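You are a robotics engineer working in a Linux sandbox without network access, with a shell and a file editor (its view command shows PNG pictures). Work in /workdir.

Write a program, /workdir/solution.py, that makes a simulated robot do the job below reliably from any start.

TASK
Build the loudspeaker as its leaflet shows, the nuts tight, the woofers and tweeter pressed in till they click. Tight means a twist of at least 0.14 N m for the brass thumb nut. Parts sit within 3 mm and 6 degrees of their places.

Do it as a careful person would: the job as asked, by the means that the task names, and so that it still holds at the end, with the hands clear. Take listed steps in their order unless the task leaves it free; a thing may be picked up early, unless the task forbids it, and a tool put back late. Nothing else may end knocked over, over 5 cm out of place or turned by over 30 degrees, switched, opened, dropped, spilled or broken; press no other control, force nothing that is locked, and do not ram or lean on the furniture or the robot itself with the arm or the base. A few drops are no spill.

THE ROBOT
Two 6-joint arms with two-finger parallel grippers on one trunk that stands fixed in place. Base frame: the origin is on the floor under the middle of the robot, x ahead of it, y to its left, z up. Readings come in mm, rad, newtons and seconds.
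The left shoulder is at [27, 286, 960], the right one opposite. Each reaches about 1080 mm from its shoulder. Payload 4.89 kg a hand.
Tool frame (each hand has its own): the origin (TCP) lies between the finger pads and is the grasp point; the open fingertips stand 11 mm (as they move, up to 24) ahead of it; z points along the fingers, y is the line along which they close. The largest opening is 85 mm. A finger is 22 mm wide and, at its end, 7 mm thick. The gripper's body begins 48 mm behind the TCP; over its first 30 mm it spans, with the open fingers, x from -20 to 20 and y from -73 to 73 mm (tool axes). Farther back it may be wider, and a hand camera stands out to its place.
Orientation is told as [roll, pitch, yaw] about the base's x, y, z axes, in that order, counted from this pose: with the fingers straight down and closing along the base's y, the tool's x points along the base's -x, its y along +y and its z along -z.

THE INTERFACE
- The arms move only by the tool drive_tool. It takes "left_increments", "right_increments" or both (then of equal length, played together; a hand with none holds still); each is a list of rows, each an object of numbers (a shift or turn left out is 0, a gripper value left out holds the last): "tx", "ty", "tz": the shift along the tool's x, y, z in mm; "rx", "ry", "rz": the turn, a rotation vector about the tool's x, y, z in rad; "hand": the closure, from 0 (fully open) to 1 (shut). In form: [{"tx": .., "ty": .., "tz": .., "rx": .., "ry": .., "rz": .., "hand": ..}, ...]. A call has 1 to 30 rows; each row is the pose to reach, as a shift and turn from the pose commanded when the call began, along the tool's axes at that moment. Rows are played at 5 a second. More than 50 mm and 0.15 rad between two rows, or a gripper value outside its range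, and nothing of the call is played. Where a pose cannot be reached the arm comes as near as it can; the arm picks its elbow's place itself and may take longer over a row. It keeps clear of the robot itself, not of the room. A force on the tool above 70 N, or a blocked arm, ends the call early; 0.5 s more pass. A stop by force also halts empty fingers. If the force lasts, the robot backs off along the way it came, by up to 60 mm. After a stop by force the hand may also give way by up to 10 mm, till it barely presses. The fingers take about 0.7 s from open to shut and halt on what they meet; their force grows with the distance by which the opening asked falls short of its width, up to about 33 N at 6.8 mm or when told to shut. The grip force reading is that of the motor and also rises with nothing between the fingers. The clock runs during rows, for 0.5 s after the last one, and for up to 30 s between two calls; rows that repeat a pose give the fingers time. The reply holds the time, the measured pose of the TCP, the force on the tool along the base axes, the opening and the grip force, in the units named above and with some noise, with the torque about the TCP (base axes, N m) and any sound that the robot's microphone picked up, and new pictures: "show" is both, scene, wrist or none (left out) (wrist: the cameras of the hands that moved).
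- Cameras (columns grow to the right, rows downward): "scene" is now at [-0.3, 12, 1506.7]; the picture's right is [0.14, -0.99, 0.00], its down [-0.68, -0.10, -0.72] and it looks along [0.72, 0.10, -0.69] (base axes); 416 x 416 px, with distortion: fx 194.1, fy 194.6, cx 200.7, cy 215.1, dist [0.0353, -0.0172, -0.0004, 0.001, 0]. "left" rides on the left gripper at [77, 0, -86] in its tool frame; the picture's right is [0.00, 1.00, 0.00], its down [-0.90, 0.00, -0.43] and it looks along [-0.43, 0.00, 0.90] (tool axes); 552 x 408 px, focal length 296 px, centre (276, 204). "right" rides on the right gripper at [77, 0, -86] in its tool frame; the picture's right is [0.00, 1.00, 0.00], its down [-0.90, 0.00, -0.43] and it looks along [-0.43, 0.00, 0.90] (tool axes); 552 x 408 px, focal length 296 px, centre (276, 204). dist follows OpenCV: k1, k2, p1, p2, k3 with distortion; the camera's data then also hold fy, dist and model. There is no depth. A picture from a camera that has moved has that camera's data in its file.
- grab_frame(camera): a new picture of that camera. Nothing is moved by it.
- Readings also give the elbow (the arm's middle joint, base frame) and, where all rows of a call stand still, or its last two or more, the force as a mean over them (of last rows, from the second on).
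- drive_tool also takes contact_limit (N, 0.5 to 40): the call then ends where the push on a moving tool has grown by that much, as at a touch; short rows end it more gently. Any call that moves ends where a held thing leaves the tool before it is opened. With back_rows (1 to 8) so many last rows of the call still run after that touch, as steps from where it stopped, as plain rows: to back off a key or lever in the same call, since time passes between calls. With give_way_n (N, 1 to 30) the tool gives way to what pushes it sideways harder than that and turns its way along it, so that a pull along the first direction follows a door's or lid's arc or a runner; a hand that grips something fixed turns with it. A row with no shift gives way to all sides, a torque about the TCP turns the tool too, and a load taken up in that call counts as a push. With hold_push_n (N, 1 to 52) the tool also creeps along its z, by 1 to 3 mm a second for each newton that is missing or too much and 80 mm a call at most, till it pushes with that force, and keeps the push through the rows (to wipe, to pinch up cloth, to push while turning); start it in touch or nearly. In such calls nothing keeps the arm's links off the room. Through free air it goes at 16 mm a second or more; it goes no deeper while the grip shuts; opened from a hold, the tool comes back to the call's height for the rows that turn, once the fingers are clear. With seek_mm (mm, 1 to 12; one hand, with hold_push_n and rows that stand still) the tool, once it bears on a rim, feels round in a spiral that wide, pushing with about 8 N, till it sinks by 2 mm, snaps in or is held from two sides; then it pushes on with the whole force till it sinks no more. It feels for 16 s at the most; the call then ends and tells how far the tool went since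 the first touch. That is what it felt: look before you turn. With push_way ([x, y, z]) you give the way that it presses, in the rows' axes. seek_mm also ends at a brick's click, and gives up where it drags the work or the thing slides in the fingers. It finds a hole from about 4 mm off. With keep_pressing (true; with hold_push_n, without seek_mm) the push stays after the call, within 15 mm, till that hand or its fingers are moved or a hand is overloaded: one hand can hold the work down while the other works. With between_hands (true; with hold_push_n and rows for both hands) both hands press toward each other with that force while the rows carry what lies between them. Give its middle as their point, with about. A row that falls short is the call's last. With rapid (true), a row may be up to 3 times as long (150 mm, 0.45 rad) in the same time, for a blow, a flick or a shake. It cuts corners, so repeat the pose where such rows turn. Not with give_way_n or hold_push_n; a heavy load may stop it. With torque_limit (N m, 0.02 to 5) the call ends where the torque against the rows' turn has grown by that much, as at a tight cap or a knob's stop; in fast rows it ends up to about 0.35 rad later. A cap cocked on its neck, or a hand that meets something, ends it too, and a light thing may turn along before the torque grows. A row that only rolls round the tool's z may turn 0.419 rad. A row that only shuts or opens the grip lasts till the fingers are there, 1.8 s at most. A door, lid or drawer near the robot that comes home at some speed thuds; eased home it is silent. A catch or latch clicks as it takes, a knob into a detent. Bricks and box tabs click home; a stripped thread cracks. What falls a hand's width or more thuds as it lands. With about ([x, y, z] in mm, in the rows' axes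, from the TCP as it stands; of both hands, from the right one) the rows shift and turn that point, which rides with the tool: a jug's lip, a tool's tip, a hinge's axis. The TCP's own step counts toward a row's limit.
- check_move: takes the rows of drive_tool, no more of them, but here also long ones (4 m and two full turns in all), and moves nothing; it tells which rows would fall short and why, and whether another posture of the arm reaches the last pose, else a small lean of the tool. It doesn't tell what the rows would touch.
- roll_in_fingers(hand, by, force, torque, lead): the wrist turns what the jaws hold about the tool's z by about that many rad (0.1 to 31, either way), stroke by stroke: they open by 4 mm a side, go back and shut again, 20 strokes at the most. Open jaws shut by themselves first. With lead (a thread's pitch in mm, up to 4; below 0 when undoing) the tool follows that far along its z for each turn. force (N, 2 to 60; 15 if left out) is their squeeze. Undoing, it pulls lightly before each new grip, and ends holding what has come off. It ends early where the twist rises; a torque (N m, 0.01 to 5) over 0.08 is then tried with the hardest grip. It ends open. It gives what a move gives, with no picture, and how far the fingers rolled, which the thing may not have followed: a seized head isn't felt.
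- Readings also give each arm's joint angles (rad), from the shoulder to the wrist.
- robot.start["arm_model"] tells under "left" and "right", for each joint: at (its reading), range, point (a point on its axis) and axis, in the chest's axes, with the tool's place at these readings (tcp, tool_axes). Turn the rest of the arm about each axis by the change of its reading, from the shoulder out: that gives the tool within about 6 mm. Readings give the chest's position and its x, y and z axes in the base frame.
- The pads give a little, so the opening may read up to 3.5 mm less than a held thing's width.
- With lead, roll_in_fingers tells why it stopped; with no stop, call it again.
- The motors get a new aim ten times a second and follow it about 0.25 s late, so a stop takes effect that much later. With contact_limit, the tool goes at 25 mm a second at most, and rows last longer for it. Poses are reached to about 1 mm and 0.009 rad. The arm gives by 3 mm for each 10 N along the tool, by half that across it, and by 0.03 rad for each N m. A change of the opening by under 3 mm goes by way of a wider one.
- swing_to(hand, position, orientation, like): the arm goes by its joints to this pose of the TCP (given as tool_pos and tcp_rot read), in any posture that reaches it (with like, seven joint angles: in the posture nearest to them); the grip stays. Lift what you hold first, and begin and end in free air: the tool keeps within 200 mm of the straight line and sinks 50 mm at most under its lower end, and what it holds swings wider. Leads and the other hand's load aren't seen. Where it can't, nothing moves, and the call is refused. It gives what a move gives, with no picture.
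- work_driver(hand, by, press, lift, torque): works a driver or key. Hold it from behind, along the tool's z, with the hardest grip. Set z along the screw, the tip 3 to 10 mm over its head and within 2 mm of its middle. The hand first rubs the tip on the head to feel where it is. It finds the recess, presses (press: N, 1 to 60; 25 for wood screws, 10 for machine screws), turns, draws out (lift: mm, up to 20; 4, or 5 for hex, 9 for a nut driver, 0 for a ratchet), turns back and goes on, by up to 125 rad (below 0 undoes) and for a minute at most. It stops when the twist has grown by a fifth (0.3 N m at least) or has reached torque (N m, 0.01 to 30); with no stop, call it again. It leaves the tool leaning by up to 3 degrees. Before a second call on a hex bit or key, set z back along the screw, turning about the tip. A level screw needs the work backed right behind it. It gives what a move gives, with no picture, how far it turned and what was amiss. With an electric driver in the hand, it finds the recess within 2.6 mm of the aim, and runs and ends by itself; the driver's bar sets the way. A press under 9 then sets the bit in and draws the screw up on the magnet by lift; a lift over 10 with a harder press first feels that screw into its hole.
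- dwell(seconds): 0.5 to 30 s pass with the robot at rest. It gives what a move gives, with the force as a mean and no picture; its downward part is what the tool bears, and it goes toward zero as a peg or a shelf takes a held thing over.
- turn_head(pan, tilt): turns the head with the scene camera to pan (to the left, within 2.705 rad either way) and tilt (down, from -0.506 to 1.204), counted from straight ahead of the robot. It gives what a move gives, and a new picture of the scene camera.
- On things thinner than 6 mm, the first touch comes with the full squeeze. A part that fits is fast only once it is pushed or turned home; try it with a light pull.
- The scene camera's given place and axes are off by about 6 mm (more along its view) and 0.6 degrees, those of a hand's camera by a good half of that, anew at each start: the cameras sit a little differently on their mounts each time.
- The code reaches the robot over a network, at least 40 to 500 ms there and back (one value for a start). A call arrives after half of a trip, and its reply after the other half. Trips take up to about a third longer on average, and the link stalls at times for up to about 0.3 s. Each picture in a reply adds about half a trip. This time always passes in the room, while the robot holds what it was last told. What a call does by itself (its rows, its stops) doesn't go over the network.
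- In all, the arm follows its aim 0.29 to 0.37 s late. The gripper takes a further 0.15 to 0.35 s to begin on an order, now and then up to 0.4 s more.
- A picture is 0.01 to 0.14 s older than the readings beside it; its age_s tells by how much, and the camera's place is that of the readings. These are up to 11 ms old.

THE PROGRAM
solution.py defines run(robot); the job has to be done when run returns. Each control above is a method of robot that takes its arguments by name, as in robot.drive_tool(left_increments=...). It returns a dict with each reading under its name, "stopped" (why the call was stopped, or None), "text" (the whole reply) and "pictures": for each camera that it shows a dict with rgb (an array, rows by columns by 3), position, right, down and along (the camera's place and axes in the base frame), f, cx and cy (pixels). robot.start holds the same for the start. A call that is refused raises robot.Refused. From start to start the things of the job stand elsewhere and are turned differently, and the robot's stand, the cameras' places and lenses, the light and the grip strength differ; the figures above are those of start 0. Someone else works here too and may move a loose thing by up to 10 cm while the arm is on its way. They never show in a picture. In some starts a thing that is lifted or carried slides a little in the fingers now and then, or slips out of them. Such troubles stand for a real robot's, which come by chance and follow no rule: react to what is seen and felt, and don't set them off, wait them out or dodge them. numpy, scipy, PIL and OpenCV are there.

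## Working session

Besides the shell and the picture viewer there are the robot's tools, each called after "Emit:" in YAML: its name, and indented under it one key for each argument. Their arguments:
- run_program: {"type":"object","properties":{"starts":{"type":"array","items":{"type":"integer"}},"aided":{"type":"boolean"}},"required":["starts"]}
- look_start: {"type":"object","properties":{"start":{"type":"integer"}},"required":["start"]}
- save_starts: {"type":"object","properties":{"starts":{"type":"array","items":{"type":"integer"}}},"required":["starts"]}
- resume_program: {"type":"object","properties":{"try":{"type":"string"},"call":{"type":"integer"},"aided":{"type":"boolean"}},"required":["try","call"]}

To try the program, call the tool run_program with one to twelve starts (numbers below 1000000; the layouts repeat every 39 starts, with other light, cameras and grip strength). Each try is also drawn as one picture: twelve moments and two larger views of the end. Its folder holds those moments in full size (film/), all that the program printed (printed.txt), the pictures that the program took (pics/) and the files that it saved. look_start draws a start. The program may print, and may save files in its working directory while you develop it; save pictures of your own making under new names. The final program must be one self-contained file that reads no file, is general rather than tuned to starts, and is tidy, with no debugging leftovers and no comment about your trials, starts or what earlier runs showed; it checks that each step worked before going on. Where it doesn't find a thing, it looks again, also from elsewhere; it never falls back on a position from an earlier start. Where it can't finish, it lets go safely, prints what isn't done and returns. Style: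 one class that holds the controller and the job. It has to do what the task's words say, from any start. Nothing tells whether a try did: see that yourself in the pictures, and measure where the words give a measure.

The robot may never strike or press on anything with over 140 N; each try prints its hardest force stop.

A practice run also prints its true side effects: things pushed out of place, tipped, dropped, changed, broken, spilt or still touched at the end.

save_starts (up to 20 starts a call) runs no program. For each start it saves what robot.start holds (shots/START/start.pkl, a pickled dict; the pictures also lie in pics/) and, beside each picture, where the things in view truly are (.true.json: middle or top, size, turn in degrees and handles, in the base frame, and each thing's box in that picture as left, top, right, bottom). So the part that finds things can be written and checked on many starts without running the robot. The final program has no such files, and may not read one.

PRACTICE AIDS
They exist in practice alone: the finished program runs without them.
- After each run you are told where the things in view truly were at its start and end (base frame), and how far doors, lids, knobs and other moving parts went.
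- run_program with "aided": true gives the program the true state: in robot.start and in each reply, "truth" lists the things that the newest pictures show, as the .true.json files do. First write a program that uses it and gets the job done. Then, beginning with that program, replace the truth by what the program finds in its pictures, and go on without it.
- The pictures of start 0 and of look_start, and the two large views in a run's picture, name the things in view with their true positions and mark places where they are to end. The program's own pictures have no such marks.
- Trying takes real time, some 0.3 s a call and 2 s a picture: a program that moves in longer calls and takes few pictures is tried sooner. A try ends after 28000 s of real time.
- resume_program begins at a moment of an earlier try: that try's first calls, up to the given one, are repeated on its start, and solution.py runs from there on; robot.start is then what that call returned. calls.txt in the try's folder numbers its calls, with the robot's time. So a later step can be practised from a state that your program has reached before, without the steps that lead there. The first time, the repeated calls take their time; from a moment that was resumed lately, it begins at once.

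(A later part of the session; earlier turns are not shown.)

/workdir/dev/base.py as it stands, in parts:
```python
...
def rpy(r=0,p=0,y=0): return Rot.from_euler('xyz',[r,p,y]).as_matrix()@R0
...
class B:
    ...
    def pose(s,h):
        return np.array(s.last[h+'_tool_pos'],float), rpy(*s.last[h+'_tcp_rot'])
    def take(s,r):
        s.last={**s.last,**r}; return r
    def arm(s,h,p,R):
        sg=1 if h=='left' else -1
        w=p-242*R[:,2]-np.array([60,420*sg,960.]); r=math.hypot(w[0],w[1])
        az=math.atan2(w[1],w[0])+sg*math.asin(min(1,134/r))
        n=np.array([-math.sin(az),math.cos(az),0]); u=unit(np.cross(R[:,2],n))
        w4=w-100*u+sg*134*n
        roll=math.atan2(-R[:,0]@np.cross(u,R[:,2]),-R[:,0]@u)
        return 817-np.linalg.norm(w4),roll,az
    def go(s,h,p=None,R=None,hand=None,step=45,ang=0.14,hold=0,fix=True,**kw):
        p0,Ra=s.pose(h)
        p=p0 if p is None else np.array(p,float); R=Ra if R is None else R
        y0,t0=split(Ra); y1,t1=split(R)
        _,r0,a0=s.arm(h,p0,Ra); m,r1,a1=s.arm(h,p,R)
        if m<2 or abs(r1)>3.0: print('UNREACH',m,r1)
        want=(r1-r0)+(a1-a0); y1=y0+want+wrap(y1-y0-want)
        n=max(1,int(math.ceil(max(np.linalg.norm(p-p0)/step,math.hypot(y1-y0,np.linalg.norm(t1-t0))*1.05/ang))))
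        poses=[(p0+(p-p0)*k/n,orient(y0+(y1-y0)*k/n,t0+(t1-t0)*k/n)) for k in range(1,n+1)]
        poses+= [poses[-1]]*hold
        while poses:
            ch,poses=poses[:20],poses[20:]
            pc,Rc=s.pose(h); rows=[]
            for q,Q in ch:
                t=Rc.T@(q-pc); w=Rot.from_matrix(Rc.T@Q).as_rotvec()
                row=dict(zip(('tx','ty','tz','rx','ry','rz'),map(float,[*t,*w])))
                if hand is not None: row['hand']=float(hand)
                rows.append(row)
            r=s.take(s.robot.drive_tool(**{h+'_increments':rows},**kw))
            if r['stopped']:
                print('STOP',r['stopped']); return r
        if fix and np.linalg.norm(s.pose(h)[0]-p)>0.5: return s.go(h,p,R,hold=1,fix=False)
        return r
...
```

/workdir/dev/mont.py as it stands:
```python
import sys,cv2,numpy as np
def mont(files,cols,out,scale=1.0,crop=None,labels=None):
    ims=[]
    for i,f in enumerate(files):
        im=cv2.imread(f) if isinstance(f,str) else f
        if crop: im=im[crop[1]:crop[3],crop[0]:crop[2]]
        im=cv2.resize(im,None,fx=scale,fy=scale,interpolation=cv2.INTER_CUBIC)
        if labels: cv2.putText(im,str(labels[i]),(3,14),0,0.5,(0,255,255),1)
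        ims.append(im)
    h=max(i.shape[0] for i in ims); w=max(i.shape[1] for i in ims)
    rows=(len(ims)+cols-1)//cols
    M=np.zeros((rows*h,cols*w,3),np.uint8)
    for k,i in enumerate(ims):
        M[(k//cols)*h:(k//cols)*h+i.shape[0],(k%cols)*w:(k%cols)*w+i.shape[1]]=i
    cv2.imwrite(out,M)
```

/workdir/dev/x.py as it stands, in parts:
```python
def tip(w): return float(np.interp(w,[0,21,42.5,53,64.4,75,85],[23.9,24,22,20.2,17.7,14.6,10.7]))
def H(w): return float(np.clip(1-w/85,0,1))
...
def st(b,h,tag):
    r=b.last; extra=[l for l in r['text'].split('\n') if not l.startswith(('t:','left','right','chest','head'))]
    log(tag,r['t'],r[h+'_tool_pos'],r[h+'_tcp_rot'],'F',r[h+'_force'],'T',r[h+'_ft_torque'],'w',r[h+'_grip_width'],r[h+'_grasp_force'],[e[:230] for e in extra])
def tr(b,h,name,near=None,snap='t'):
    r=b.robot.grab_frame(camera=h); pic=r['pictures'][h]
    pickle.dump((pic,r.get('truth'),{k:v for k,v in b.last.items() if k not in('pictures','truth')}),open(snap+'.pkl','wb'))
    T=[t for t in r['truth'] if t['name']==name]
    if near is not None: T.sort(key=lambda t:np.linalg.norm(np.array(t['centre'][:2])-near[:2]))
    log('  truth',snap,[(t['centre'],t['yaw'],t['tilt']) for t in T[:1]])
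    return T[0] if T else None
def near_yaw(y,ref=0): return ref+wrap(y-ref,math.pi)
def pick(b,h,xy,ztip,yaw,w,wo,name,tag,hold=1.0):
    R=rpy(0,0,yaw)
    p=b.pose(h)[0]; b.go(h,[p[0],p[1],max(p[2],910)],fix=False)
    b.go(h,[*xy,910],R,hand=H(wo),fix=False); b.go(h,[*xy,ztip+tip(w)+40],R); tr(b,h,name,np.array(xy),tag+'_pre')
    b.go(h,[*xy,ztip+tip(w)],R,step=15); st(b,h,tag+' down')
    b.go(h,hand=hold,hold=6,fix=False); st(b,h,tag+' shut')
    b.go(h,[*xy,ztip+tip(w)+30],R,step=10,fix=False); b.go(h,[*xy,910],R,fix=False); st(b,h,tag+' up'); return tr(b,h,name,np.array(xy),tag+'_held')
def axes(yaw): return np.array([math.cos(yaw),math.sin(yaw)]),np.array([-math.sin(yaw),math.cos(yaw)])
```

Emit:
resume_program:
  try: "runs/010_start21"
  call: 224
  aided: true

```text
start 21: the program ran to its end; ended at 652 s after 68 calls; force stops 0; side effects: none; picture: runs/011_start21/film.png
truly, at the start (base frame, mm): speaker cabinet middle [723.0, 41.0, 788.0], turned -41.0 degrees; cabinet brace middle [620.0, 410.0, 778.0], turned 2.0 degrees; cabinet brace middle [626.0, 271.0, 778.0], turned 2.0 degrees; crossover board middle [816.0, -290.0, 760.0], turned 46.0 degrees; damping pad middle [644.0, 505.0, 754.0], turned -179.0 degrees; damping pad middle [680.0, 283.0, 758.0], turned 116.0 degrees; front baffle middle [822.0, 349.0, 764.0], turned -88.0 degrees; woofer middle [692.0, -347.0, 766.0], turned -51.0 degrees; woofer middle [889.0, -481.0, 758.0], turned -38.0 degrees; tweeter middle [630.0, -188.0, 761.0], turned 95.0 degrees; brass thumb nut middle [679.0, -507.0, 746.0], turned 99.0 degrees; brass thumb nut middle [745.0, -213.0, 754.0], turned -104.0 degrees; brass thumb nut middle [793.0, -191.0, 754.0], turned -163.0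 degrees; brass thumb nut middle [908.0, -222.0, 754.0], turned 141.0 degrees; speaker parts board middle [758.0, -273.0, 744.0], turned -91.0 degrees; speaker panel board middle [753.0, 346.0, 750.0], turned -88.0 degrees
truly, at the end (base frame, mm): speaker cabinet middle [724.0, 42.0, 788.0], turned -43.0 degrees; cabinet brace middle [697.0, 67.0, 782.0], turned -43.0 degrees; cabinet brace middle [751.0, 17.0, 782.0], turned -42.0 degrees; crossover board middle [725.0, 42.0, 768.0], turned 138.0 degrees; damping pad middle [672.0, 90.0, 762.0], turned 137.0 degrees; front baffle middle [725.0, 42.0, 819.0], turned -43.0 degrees; woofer middle [778.0, -6.0, 816.0], turned -92.0 degrees; tweeter middle [725.0, 42.0, 820.0], turned 52.0 degrees; brass thumb nut middle [663.0, -245.0, 754.0], turned -91.0 degrees; brass thumb nut middle [612.0, 87.0, 830.0], turned 165.0 degrees; brass thumb nut middle [908.0, -222.0, 754.0], turned 141.0 degrees; speaker leaflet middle [1043.0, -74.0, 873.0], turned -89.0 degrees; speaker panel board middle [753.0, 346.0, 750.0], turned -88.0 degrees; speaker parts board middle [758.0, -273.0, 744.0], turned -91.0 degrees
```

```bash
cd /workdir; cat $(ls -d runs/* | tail -1)/log.txt | grep -v -E "_pre|down| up " | sed -E 's/\[[-0-9., ]*\] F \[[^]]*\] T \[[^]]*\]//' | cut -c1-200
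```

```text
push 6 [-1.4, -2.27, 1.27] 526.6 [777.5, -6.4, 844.0]  w 55.8 35.8 ['heard: snap']
  ease [-1.17, -1.24, 2.61] 528.3 [777.6, -6.3, 844.4]  w 55.8 36.8 ['heard: pop']
  pull [-0.38, -2.76, 0.74] 530.1 [777.6, -6.2, 844.5]  w 55.8 36.5 []
push 12 [-2.44, -3.95, 9.37] 534.6 [777.7, -6.1, 843.9]  w 55.8 36.4 ['heard: snap']
  ease [-0.78, -1.2, 4.32] 536.4 [777.7, -6.1, 843.9]  w 55.8 36.8 []
  pull [2.63, -2.58, 0.3] 538.1 [777.6, -6.1, 843.9]  w 55.8 36.2 []
push 18 [-3.43, -4.83, 15.43] 542.5 [777.7, -5.9, 843.9]  w 55.8 37.1 []
  ease [-1.89, -3.89, 8.15] 544.3 [777.7, -5.9, 843.9]  w 55.8 36.2 []
  pull [-1.3, -3.11, 4.61] 546.1 [777.7, -5.9, 844.0]  w 55.8 36.9 []
push 24 [-4.06, -2.84, 20.6] 550.5 [777.8, -5.8, 844.0]  w 55.8 36.7 []
  ease [0.5, -1.75, 12.95] 552.3 [777.8, -5.8, 844.0]  w 55.8 37.0 ['heard: snap']
  pull [-1.24, -1.26, 7.71] 554.0 [777.8, -5.8, 844.0]  w 55.8 37.1 []
push 32 [-5.68, -3.63, 28.36] 558.3 [777.9, -5.7, 843.9]  w 55.8 36.6 ['heard: pop']
  ease [-2.67, -2.17, 15.64] 560.2 [778.0, -5.7, 844.0]  w 55.8 36.2 []
  pull [-2.19, -1.76, 11.27] 562.0 [778.0, -5.7, 844.0]  w 55.8 36.9 []
tweeter shut 583.0 [630.2, -188.1, 789.1]  w 41.9 35.9 []
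  truth tweeter_held [([628.0, -187.0, 881.0], 94.0, 0)]
  truth tweeter_over [([723.0, 42.0, 843.0], 51.0, 0)]
touch 597.5 [725.1, 41.9, 848.2]  w 41.9 35.9 ['stopped in row 14 (right hand): the force on the tool change']
push 6 [2.55, -0.05, 4.32] 600.4 [725.6, 41.9, 847.1]  w 41.9 36.1 ['heard: snap']
  ease [1.98, 0.11, 3.82] 602.2 [725.6, 41.9, 847.1]  w 41.9 36.5 []
  pull [3.35, 0.55, -0.05] 604.0 [725.6, 41.9, 847.1]  w 41.9 36.8 []
push 12 [0.84, -1.21, 10.48] 608.4 [725.5, 41.9, 847.1]  w 41.9 36.2 []
  ease [2.46, 2.14, 5.26] 610.1 [725.5, 41.9, 847.1]  w 41.9 36.1 []
  pull [2.83, 0.23, 1.62] 611.9 [725.5, 41.9, 847.1]  w 41.5 36.7 []
push 18 [0.0, 0.78, 15.9] 616.3 [725.5, 41.9, 847.1]  w 42.0 36.9 []
  ease [4.47, 2.86, 7.29] 618.0 [725.4, 41.9, 847.1]  w 41.6 36.6 []
  pull [2.66, 2.37, 3.09] 619.8 [725.4, 41.8, 847.1]  w 41.6 36.9 []
push 24 [-1.24, 0.19, 21.77] 624.1 [725.4, 41.8, 847.1]  w 42.1 36.0 []
  ease [0.89, 1.4, 11.31] 625.8 [725.4, 41.8, 847.1]  w 41.7 36.8 []
  pull [1.53, 2.07, 7.44] 627.6 [725.4, 41.8, 847.1]  w 41.7 36.7 []
push 32 [-0.03, -0.33, 28.73] 632.0 [725.3, 41.8, 847.0]  w 41.7 36.2 []
  ease [2.86, 1.6, 14.44] 633.8 [725.3, 41.8, 847.0]  w 41.7 36.7 []
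  pull [4.56, 4.64, 10.22] 635.6 [725.2, 41.7, 847.0]  w 41.7 36.4 []
push 45 [-2.12, 0.4, 39.1] 639.9 [724.9, 41.6, 846.4]  w 41.7 36.5 []
  ease [2.6, 3.23, 20.27] 641.6 [724.9, 41.6, 846.4]  w 41.7 36.3 []
  pull [3.98, 6.53, 15.47] 643.4 [724.9, 41.5, 846.4]  w 41.7 36.9 []
  truth tweeter_done [([725.0, 42.0, 820.0], 52.0, 0)]
```

```bash
cd /workdir; cat > dev/e8.py <<'E'
def test(b,h,nm,P,fs):
    robot=b.robot
    for f in fs:
        if f: r=b.take(robot.drive_tool(right_increments=[{}]*12,hold_push_n=f)); st(b,h,f'push {f} {r["right_mean force"]}')
        fz=b.last['right_force'][2]
        r=b.take(robot.drive_tool(right_increments=[{'tz':-0.55*fz}]*4)); st(b,h,f'  ease {r["right_mean force"]}')
        r=b.take(robot.drive_tool(right_increments=[{'tz':-2.5}]*4)); st(b,h,f'  pull {r["right_mean force"]}')
        r=b.take(robot.drive_tool(right_increments=[{'tz':-1.5}]*4)); st(b,h,f'  pull2 {r["right_mean force"]}')
        r=b.take(robot.drive_tool(right_increments=[{'tz':4}]*2))
def run(robot):
    b=B(robot); D=math.radians
    C=np.array([723.5,41.8]); cy=D(-43); ex,ey=axes(cy)
    h='right'; R=rpy(0,0,near_yaw(cy))
    for i in range(4): b.take(robot.dwell(seconds=10)); st(b,h,'dwell')
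    for i in range(12):
        r=b.take(robot.drive_tool(right_increments=[{'tz':1}]*3)); st(b,h,f'step {r["right_mean force"]}')
    test(b,h,'woofer',None,(0,8,25))
    b.go(h,hand=H(66),hold=4,fix=False); b.go(h,[*b.pose(h)[0][:2],930],step=20)
    nm='tweeter'; P=C
    pick(b,h,[630,-188],775-8,0,42,58,nm,nm)
    b.go(h,[*P,910],R); b.go(h,[*P,870],R,step=15); t=tr(b,h,nm,P,nm+'_over')
    b.go(h,[*P,854],R,step=2,contact_limit=4,fix=False); st(b,h,'touch')
    for i in range(9):
        r=b.take(robot.drive_tool(right_increments=[{'tz':1}]*3)); st(b,h,f'step {r["right_mean force"]}')
    test(b,h,nm,None,(0,8,25))
    b.go(h,hand=H(52),hold=4,fix=False); b.go(h,[*P,930],R,step=20); tr(b,h,nm,P,nm+'_done')
E
cat dev/base.py dev/x.py dev/e8.py | sed "s/print('STOP',r\['stopped'\]); //; s/e\[:230\]/e[:60] if 'as much as was asked' in e else e[:300]/" > solution.py
```

```text
(no output)
```

Emit:
resume_program:
  try: "runs/010_start21"
  call: 224
  aided: true

```text
start 21: the program ran to its end; ended at 688 s after 75 calls; force stops 0; side effects: none; picture: runs/012_start21/film.png
truly, at the start (base frame, mm): speaker cabinet middle [723.0, 41.0, 788.0], turned -41.0 degrees; cabinet brace middle [620.0, 410.0, 778.0], turned 2.0 degrees; cabinet brace middle [626.0, 271.0, 778.0], turned 2.0 degrees; crossover board middle [816.0, -290.0, 760.0], turned 46.0 degrees; damping pad middle [644.0, 505.0, 754.0], turned -179.0 degrees; damping pad middle [680.0, 283.0, 758.0], turned 116.0 degrees; front baffle middle [822.0, 349.0, 764.0], turned -88.0 degrees; woofer middle [692.0, -347.0, 766.0], turned -51.0 degrees; woofer middle [889.0, -481.0, 758.0], turned -38.0 degrees; tweeter middle [630.0, -188.0, 761.0], turned 95.0 degrees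; brass thumb nut middle [679.0, -507.0, 746.0], turned 99.0 degrees; brass thumb nut middle [745.0, -213.0, 754.0], turned -104.0 degrees; brass thumb nut middle [793.0, -191.0, 754.0], turned -163.0 degrees; brass thumb nut middle [908.0, -222.0, 754.0], turned 141.0 degrees; speaker parts board middle [758.0, -273.0, 744.0], turned -91.0 degrees; speaker panel board middle [753.0, 346.0, 750.0], turned -88.0 degrees
truly, at the end (base frame, mm): speaker cabinet middle [722.0, 42.0, 788.0], turned -43.0 degrees; cabinet brace middle [696.0, 67.0, 782.0], turned -43.0 degrees; crossover board middle [723.0, 42.0, 768.0], turned 137.0 degrees; damping pad middle [671.0, 90.0, 762.0], turned 137.0 degrees; front baffle middle [723.0, 42.0, 819.0], turned -43.0 degrees; woofer middle [776.0, -7.0, 816.0], turned -92.0 degrees; tweeter middle [723.0, 41.0, 821.0], turned 52.0 degrees; brass thumb nut middle [663.0, -245.0, 754.0], turned -91.0 degrees; brass thumb nut middle [611.0, 87.0, 830.0], turned 165.0 degrees; brass thumb nut middle [908.0, -222.0, 754.0], turned 141.0 degrees; speaker leaflet middle [1043.0, -74.0, 873.0], turned -89.0 degrees; speaker panel board middle [753.0, 346.0, 750.0], turned -88.0 degrees; speaker parts board middle [758.0, -273.0, 744.0], turned -91.0 degrees
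```

```bash
cd /workdir; cat $(ls -d runs/* | tail -1)/log.txt | grep -v -E "_pre|down| up " | sed -E 's/\[[-0-9., ]*\] F \[[^]]*\] T \[[^]]*\]//; s/\[[0-9.]+, [-0-9.]+, (8[0-9.]+)\]/z\1/; s/ w [0-9.]+ [0-9.]+//' | cut -c1-140
```

```text
dwell 534.4 z854.0  []
dwell 545.2 z854.0  []
dwell 556.0 z854.0  []
dwell 566.8 z854.0  []
step [0.32, 0.06, -1.39] 568.4 z853.2  []
step [-1.03, -1.1, -0.16] 570.0 z851.9  []
step [-3.02, -1.76, 1.49] 571.6 z851.4  []
step [-3.29, -3.01, 2.3] 573.2 z851.3  []
step [-1.64, -2.89, 1.46] 574.7 z850.5  []
step [-2.17, -3.96, 2.73] 576.2 z849.6  []
step [-1.89, -2.84, 0.7] 577.8 z846.8  []
step [-1.95, -2.16, -0.73] 579.3 z845.7  []
step [-2.77, -1.63, -0.1] 580.9 z844.7  []
step [-0.7, -0.64, 1.38] 582.5 z844.5  []
step [-0.35, -0.13, 2.28] 584.1 z844.5  []
step [-3.77, -0.96, 4.2] 585.7 z843.9  ['heard: snap']
  ease [-2.74, -0.38, 1.39] 587.4 z843.9  []
  pull [-2.87, -0.12, -1.64] 589.2 z846.4  ['heard: pop']
  pull2 [-1.49, -2.11, -1.96] 591.0 z847.5  []
push 8 [-1.43, -1.24, 6.09] 595.8 z844.1  []
  ease [-0.4, -0.7, 2.82] 597.5 z844.5  []
  pull [-0.38, 0.13, -0.95] 599.3 z845.2  []
  pull2 [-0.07, -0.13, -1.18] 601.1 z847.2  []
push 25 [-4.07, -2.16, 21.19] 605.8 z843.8  []
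  ease [-0.03, 1.04, 2.51] 607.6 z844.5  []
  pull [0.09, 0.51, -1.24] 609.4 z846.5  []
  pull2 [-0.3, -0.01, -1.46] 611.1 z848.0  []
tweeter shut 629.4 [630.2, -188.1, 788.9]  []
  truth tweeter_held [(z882.0, 95.0, 0)]
  truth tweeter_over [(z843.0, 51.0, 0)]
touch 642.5 z854.0  []
step [3.16, -0.25, 1.6] 644.0 z853.8  []
step [3.63, -0.52, 3.0] 645.6 z853.2  []
step [3.88, -0.25, 2.75] 647.2 z851.6  []
step [3.96, 0.42, 0.65] 648.7 z850.7  []
step [3.48, 0.01, 0.74] 650.3 z849.8  []
step [3.11, -0.04, 0.14] 651.9 z847.9  []
step [5.2, 0.32, 0.81] 653.5 z847.7  []
step [2.76, -0.24, 2.62] 655.0 z847.6  []
step [2.85, -0.6, 2.88] 656.6 z847.6  []
  ease [2.96, -0.3, 2.62] 658.3 z847.6  []
  pull [3.69, -0.05, -1.06] 660.1 z848.1  []
  pull2 [3.67, 0.23, -1.43] 661.8 z849.0  []
push 8 [2.54, -0.75, 6.71] 666.5 z846.9  ['heard: snap']
  ease [3.1, 0.26, 1.54] 668.4 z846.9  []
  pull [3.3, 0.75, -3.47] 670.1 z846.6  []
  pull2 [0.58, -0.21, -5.15] 672.1 z850.8  ['heard: pop']
push 25 [-5.66, -3.47, 21.69] 676.8 z846.7  ['heard: snap']
  ease [-1.3, -0.49, 2.96] 678.6 z846.7  []
  pull [-2.5, -0.33, -3.16] 680.3 z846.7  []
  pull2 [-1.31, -0.23, -2.09] 682.2 z850.9  ['heard: pop']
  truth tweeter_done [(z821.0, 52.0, 0)]
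```

```bash
cd /workdir
cat > dev/e9.py <<'E'
def press(b,h,w,ztop,R):
    robot=b.robot; P=b.pose(h)[0][:2]
    b.go(h,hand=H(w+24),hold=3,fix=False); st(b,h,'open')
    b.go(h,[*P,ztop+tip(w)+6],R,step=10,fix=False); b.go(h,hand=H(w),hold=4,fix=False); st(b,h,'above')
    for f in (0,10,0,14,0):
        b.go(h,[*P,ztop+tip(w)-4],R,step=1,contact_limit=1.5,fix=False); st(b,h,'touch')
        if f:
            r=b.take(robot.drive_tool(right_increments=[{}]*10,hold_push_n=f)); st(b,h,f'push {f} {r["right_mean force"]}')
        r=b.take(robot.drive_tool(right_increments=[{'tz':-0.55*f-4}]*2)); st(b,h,'off')
    b.go(h,hand=H(w+24),hold=3,fix=False)
    b.go(h,[*P,ztop+tip(w+12)-8],R,step=5);  b.go(h,hand=1,hold=6,fix=False); st(b,h,'regrip')
    for i in range(4):
        r=b.take(robot.drive_tool(right_increments=[{'tz':-1}]*4)); st(b,h,f'  pull {r["right_mean force"]}')
    r=b.take(robot.drive_tool(right_increments=[{'tz':3}]*2))
def run(robot):
    b=B(robot); D=math.radians
    C=np.array([723.5,41.8]); cy=D(-43); ex,ey=axes(cy)
    h='right'; R=rpy(0,0,near_yaw(cy))
    r=b.take(robot.drive_tool(right_increments=[{'tz':2*i} for i in(1,2,3,4,4)])); st(b,h,'in')
    press(b,h,44,834,R)
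    b.go(h,hand=H(66),hold=4,fix=False); b.go(h,[*b.pose(h)[0][:2],930],step=20)
    nm='tweeter'; P=C
    pick(b,h,[630,-188],775-8,0,42,58,nm,nm)
    b.go(h,[*P,910],R); b.go(h,[*P,870],R,step=15); t=tr(b,h,nm,P,nm+'_over')
    b.go(h,[*P,849],R,step=2,contact_limit=6,fix=False); st(b,h,'in')
    press(b,h,30,833,R)
    b.go(h,hand=H(52),hold=4,fix=False); b.go(h,[*P,930],R,step=20); tr(b,h,nm,P,nm+'_done')
E
cat dev/base.py dev/x.py dev/e9.py | sed "s/print('STOP',r\['stopped'\]); //; s/e\[:230\]/e[:20] if 'as much as was asked' in e else e[:300]/" > solution.py
```

```text
(no output)
```

Emit:
resume_program:
  try: "runs/010_start21"
  call: 224
  aided: true

```text
start 21: the program ran to its end; ended at 659 s after 72 calls; force stops 0; side effects: none; picture: runs/013_start21/film.png
truly, at the start (base frame, mm): speaker cabinet middle [723.0, 41.0, 788.0], turned -41.0 degrees; cabinet brace middle [620.0, 410.0, 778.0], turned 2.0 degrees; cabinet brace middle [626.0, 271.0, 778.0], turned 2.0 degrees; crossover board middle [816.0, -290.0, 760.0], turned 46.0 degrees; damping pad middle [644.0, 505.0, 754.0], turned -179.0 degrees; damping pad middle [680.0, 283.0, 758.0], turned 116.0 degrees; front baffle middle [822.0, 349.0, 764.0], turned -88.0 degrees; woofer middle [692.0, -347.0, 766.0], turned -51.0 degrees; woofer middle [889.0, -481.0, 758.0], turned -38.0 degrees; tweeter middle [630.0, -188.0, 761.0], turned 95.0 degrees; brass thumb nut middle [679.0, -507.0, 746.0], turned 99.0 degrees; brass thumb nut middle [745.0, -213.0, 754.0], turned -104.0 degrees; brass thumb nut middle [793.0, -191.0, 754.0], turned -163.0 degrees; brass thumb nut middle [908.0, -222.0, 754.0], turned 141.0 degrees; speaker parts board middle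 [758.0, -273.0, 744.0], turned -91.0 degrees; speaker panel board middle [753.0, 346.0, 750.0], turned -88.0 degrees
truly, at the end (base frame, mm): speaker cabinet middle [724.0, 42.0, 788.0], turned -43.0 degrees; cabinet brace middle [698.0, 67.0, 782.0], turned -43.0 degrees; crossover board middle [725.0, 42.0, 768.0], turned 137.0 degrees; damping pad middle [673.0, 90.0, 762.0], turned 137.0 degrees; front baffle middle [725.0, 42.0, 819.0], turned -43.0 degrees; woofer middle [777.0, -7.0, 816.0], turned -92.0 degrees; tweeter middle [725.0, 42.0, 821.0], turned 51.0 degrees; brass thumb nut middle [663.0, -245.0, 754.0], turned -91.0 degrees; brass thumb nut middle [613.0, 87.0, 830.0], turned 164.0 degrees; brass thumb nut middle [908.0, -222.0, 754.0], turned 141.0 degrees; speaker leaflet middle [1043.0, -74.0, 873.0], turned -89.0 degrees; speaker panel board middle [753.0, 346.0, 750.0], turned -88.0 degrees; speaker parts board middle [758.0, -273.0, 744.0], turned -91.0 degrees
```

```bash
cd /workdir; cat $(ls -d runs/* | tail -1)/log.txt | grep -v -E "_pre|down| up " | sed -E 's/\[[-0-9., ]*\] F \[[^]]*\] T \[[^]]*\]//; s/\[[0-9.]+, [-0-9.]+, (8[0-9.]+)\]/z\1/; s/ w [0-9.]+ [0-9.]+//' | cut -c1-140
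```

```text
in 525.5 z845.7  []
open 527.7 z845.9  []
above 531.6 z862.4  []
touch 534.2 z856.1  ['stopped in row 9 (ri']
off 535.6 z860.5  []
touch 537.7 z856.1  ['stopped in row 6 (ri']
push 10 [-1.57, -0.41, 8.85] 540.7 z854.9  ['heard: snap']
off 542.0 z858.9  []
touch 544.2 z855.1  ['stopped in row 7 (ri']
off 545.7 z858.8  []
touch 548.0 z855.4  ['stopped in row 7 (ri']
push 14 [-2.33, -0.5, 12.68] 550.9 z855.1  []
off 552.4 z858.4  []
touch 554.4 z855.3  ['stopped in row 6 (ri']
off 555.8 z859.4  []
regrip 562.7 z846.1  []
  pull [0.03, 0.32, 0.07] 564.4 z846.1  []
  pull [0.09, 0.16, -2.13] 566.2 z846.1  []
  pull [-0.22, 0.09, -5.43] 568.0 z846.1  []
  pull [-0.24, 0.19, -8.13] 569.7 z846.2  []
tweeter shut 589.0 [630.0, -188.0, 789.2]  []
  truth tweeter_held [(z883.0, 95.0, 0)]
  truth tweeter_over [(z842.0, 52.0, 1)]
in 604.5 z848.6  []
open 606.7 z848.7  []
above 610.6 z861.7  []
touch 612.9 z857.5  ['stopped in row 7 (ri']
off 614.2 z861.7  []
touch 616.6 z857.7  ['stopped in row 8 (ri']
push 10 [-1.62, -1.06, 8.99] 619.6 z856.6  ['heard: snap']
off 621.0 z860.5  []
touch 623.2 z856.7  ['stopped in row 7 (ri']
off 624.5 z860.7  []
touch 626.9 z856.6  ['stopped in row 8 (ri']
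push 14 [-1.69, -0.55, 13.13] 629.8 z856.6  []
off 632.2 z860.6  []
touch 634.4 z856.5  ['stopped in row 7 (ri']
off 635.8 z860.5  []
regrip 643.8 z846.8  []
  pull [-0.23, -0.02, -0.09] 645.6 z846.8  []
  pull [0.08, -0.04, -5.0] 647.4 z846.9  []
  pull [-1.24, -1.01, -0.92] 649.2 z849.6  ['heard: pop']
  pull [0.08, -0.1, -0.15] 651.0 z851.2  []
  truth tweeter_done [(z821.0, 51.0, 0)]
```

```bash
cd /workdir
mkdir -p src; cat > src/a_geometry.py <<'E'
"""Builds the loudspeaker of the leaflet: crossover, pads, braces, baffle, thumb nuts, drivers.

Lengths are in mm, angles in rad, forces in N. A pose is a pair (position, rotation matrix).
"""
import itertools
import math
from types import SimpleNamespace

import cv2
import numpy as np
from scipy.spatial.transform import Rotation

HANDS = ("left", "right")
UP = np.array([0.0, 0.0, 1.0])
FINGERS_DOWN = np.diag([-1.0, 1.0, -1.0])
CAMERA_AT = np.array([77.0, 0.0, -86.0])
CAMERA_LEAN = 0.444
ARM_SPAN = 817.0
ROLL_RANGE = 2.95


# ---------------------------------------------------------------- geometry

def norm(v):
    return float(np.linalg.norm(v))


def unit(v):
    return np.asarray(v, float) / max(norm(v), 1e-12)


def wrap(angle, period=2 * math.pi):
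    return (angle + period / 2) % period - period / 2


def turn(vector):
    """Rotation matrix of a rotation vector."""
    return cv2.Rodrigues(np.asarray(vector, float))[0]


def turn_vector(rot):
    return Rotation.from_matrix(rot).as_rotvec()


def spin(yaw):
    c, s = math.cos(yaw), math.sin(yaw)
    return np.array([[c, -s, 0.0], [s, c, 0.0], [0.0, 0.0, 1.0]])


def flat_pose(x, y, z, yaw=0.0):
    return np.array([x, y, z], float), spin(yaw)


def compose(a, b):
    return a[0] + a[1] @ b[0], a[1] @ b[1]


def inverse(a):
    return -a[1].T @ a[0], a[1].T


def shifted(pose, by):
    return pose[0] + by, pose[1]


def to_world(pose, points):
    return np.asarray(points, float) @ pose[1].T + pose[0]


def to_local(pose, points):
    return (np.asarray(points, float) - pose[0]) @ pose[1]


def tilt_of(rot):
    """Angle between a frame's z and the vertical."""
    return math.acos(min(1.0, max(-1.0, rot[2, 2])))


def yaw_and_tilt(rot):
    """Splits a rotation into a yaw, followed by a tilt given as a level rotation vector."""
    axis = np.array([-rot[1, 2], rot[0, 2], 0.0])
    tilt = (unit(axis) if norm(axis) > 1e-9 else np.array([1.0, 0.0, 0.0])) * tilt_of(rot)
    level = turn(-tilt) @ rot
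    return math.atan2(level[1, 0], level[0, 0]), tilt


def yaw_of(rot):
    return yaw_and_tilt(rot)[0]


# ---------------------------------------------------------------- arm and gripper

def shoulder(hand):
    return np.array([60.0, 420.0 if hand == "left" else -420.0, 960.0])


def arm_state(hand, pose):
    """For a tool pose: the reach to spare, the wrist's roll and the arm's azimuth."""
    side = 1.0 if hand == "left" else -1.0
    x_axis, z_axis = pose[1][:, 0], pose[1][:, 2]
    wrist = pose[0] - 242.0 * z_axis - shoulder(hand)
    radius = max(math.hypot(wrist[0], wrist[1]), 135.0)
    azimuth = math.atan2(wrist[1], wrist[0]) + side * math.asin(134.0 / radius)
    across = np.array([-math.sin(azimuth), math.cos(azimuth), 0.0])
    ahead = unit([-z_axis[2] * across[1], z_axis[2] * across[0], z_axis[0] * across[1] - z_axis[1] * across[0]])
    span = norm(wrist - 100.0 * ahead + side * 134.0 * across)
    roll = math.atan2(-pose[1][:, 1] @ ahead, -x_axis @ ahead)
    return min(ARM_SPAN - span, span - 220.0, radius - 250.0), roll, azimuth


def reachable(hand, pose, spare=6.0):
    reach, roll, _ = arm_state(hand, pose)
    return reach > spare and abs(roll) < ROLL_RANGE


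def tip_length(width):
    """How far the fingertips stand ahead of the TCP at an opening."""
    return float(np.interp(width, [0, 21, 42.5, 53, 64.4, 75, 85], [23.9, 24.0, 22.0, 20.2, 17.7, 14.6, 10.7]))


def viewing_pose(target, distance, heading, lean):
    """Tool pose whose camera looks at target, along heading, leaning by lean from straight down."""
    rot = spin(heading) @ turn([0.0, CAMERA_LEAN - lean, 0.0]) @ FINGERS_DOWN
    along = spin(heading) @ np.array([math.sin(lean), 0.0, -math.cos(lean)])
    return np.asarray(target, float) - distance * along - rot @ CAMERA_AT, rot


def route(hand, start, goal, step):
    """Poses from start to goal on a straight line, rolling the way that the wrist allows."""
    yaw0, tilt0 = yaw_and_tilt(start[1] @ FINGERS_DOWN)
    yaw1, tilt1 = yaw_and_tilt(goal[1] @ FINGERS_DOWN)
    swing = sum(arm_state(hand, goal)[1:]) - sum(arm_state(hand, start)[1:])
    swing += wrap(yaw1 - yaw0 - swing)
    count = max(1, math.ceil(norm(goal[0] - start[0]) / step), math.ceil(math.hypot(swing, norm(tilt1 - tilt0)) / 0.125))
    return [(start[0] + k * (goal[0] - start[0]),
             turn(tilt0 + k * (tilt1 - tilt0)) @ spin(yaw0 + k * swing) @ FINGERS_DOWN)
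            for k in np.arange(1, count + 1) / count]
E
python3 - <<'E'
import sys; sys.path.insert(0,'/workdir/src'); sys.path.insert(0,'/workdir/dev')
from a_geometry import *
import base
b=base.B.__new__(base.B)
rng=np.random.default_rng(0)
for i in range(4):
    R=base.rpy(*rng.uniform(-.5,.5,2),rng.uniform(-3,3)); p=np.array([700,rng.uniform(-200,200),850.]); h=HANDS[i%2]
    print(np.round(arm_state(h,(p,R)),3),np.round(b.arm(h,p,R),3))
E
python3 -c "
import sys; sys.path.insert(0,'/workdir/dev')
from mont import *
mont([f'/workdir/runs/006_start36/f{h}.png' for h in (0,0.5,1.0)],3,'/workdir/v/m.png',0.7)"
```

```text
[36.106 -2.203 -0.539] [36.106 -2.203 -0.539]
[-9.042  0.186  0.442] [-9.042  0.186  0.442]
[112.408   2.467  -0.532] [112.408   2.467  -0.532]
[1.89532e+02 1.48000e+00 5.60000e-02] [1.89532e+02 1.48000e+00 5.60000e-02]
```

View /workdir/v/m.png

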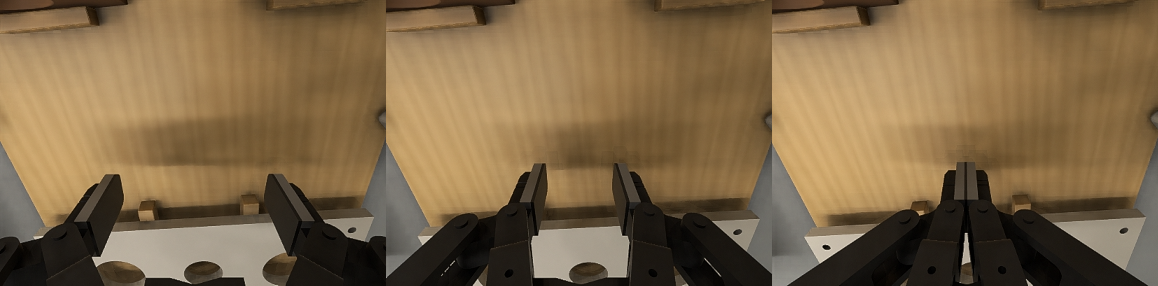

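```bash
cd /workdir; cat > dev/collect.py <<'E'
import pickle
class C:
    def __init__(s,robot):
        s.robot=robot; s.state=dict(robot.start); s.pics=[]; s.truth={}
    def tool(s,h):
        return np.array(s.state[h+'_tool_pos'],float), Rotation.from_euler('xyz',s.state[h+'_tcp_rot']).as_matrix()@FINGERS_DOWN
    def move(s,h,goal):
        poses=route(h,s.tool(h),goal,45); poses+=[poses[-1]]
        while poses:
            ch,poses=poses[:24],poses[24:]; inv=inverse(s.tool(h)); rows=[]
            for q in ch:
                t,R=compose(inv,q); rows.append(dict(zip(('tx','ty','tz','rx','ry','rz'),map(float,[*t,*turn_vector(R)]))))
            s.state.update(s.robot.drive_tool(**{h+'_increments':rows}))
    def snap(s,h,tag):
        r=s.robot.grab_frame(camera=h); pic=dict(r['pictures'][h]); pic['tag']=tag; pic['hand']=h; pic['truth']=r['truth']
        pic['rd']={k:v for k,v in s.state.items() if k not in('pictures','truth','text')}; s.pics.append(pic)
        for t in r['truth']:
            L=s.truth.setdefault(t['name'],[])
            if not any(norm(np.array(t['centre'])-u['centre'])<8 for u in L): L.append(t)
    def look(s,h,target,dist,heading,lean,tag):
        opts=[(abs(dh)+2*abs(l-lean)+(d-dist)/150,viewing_pose(target,d,heading+dh,l)) for dh in np.arange(-1.5,1.51,.15) for l in np.arange(0.,1.01,.1) for d in (dist,dist+40,dist+80)]
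        opts=[o for o in opts if reachable(h,o[1],10) and o[1][0][2]>868]
        if not opts: return
        goal=min(opts,key=lambda o:o[0])[1]
        o=HANDS[h=='left']
        if norm(s.tool(o)[0]-PARK[o][0])>20: s.move(o,PARK[o])
        s.move(h,goal); s.snap(h,tag)
PARK={'left':(np.array([400,470,1100.]),FINGERS_DOWN),'right':(np.array([400,-470,1100.]),FINGERS_DOWN)}
def best(p): return min(HANDS,key=lambda h:norm((p-shoulder(h))[:2]))
def out(h,p): d=p-shoulder(h); return math.atan2(d[1],d[0])
def run(robot):
    c=C(robot); pan=robot.start['head pan, tilt'][0]; W=spin(pan)
    for u,v in [(680,-140),(680,-420),(900,-420),(900,-140),(680,140),(680,420),(900,420),(900,140)]:
        p=W@[u,v,740.]; h=best(W@[800,v,740.]) if abs(pan)>0.3 else HANDS[v<0]
        if u<800: c.look(h,p,390,pan,0.3,'survey')
        else: c.look(h,p,380,out(h,p)+(2.6 if v>0 else -2.6),0.1,'survey')
    c.pics[0]['pan']=pan
    todo=[]
    for n in('front baffle','speaker cabinet'):
        for t in c.truth.get(n,[])[:1]:
            p=np.array(t['centre'],float)
            for h in HANDS[:1] if n=='front baffle' else HANDS:
                for dh,l in((0,.45),(1.7,.25),(-1.7,.25)): todo.append((h,n,p,260,dh,l))
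    for n in('crossover board','damping pad','woofer','tweeter','brass thumb nut'):
        for k,t in enumerate(c.truth.get(n,[])):
            if k>0 and t['tilt']==0 and n!='damping pad' and t['centre'][0]<950: continue
            p=np.array(t['centre'],float)
            for dh,l in((0,.45),(1.6,.45)): todo.append((best(p),n,p,230,dh,l))
    for h,n,p,d,dh,l in sorted(todo,key=lambda t:t[0]): c.look(h,p,d,out(h,p)+dh,l,(n,tuple(p)))
    pickle.dump(c.pics,open('data.pkl','wb'))
E
cat src/a_geometry.py dev/collect.py > solution.py
```

```text
(no output)
```

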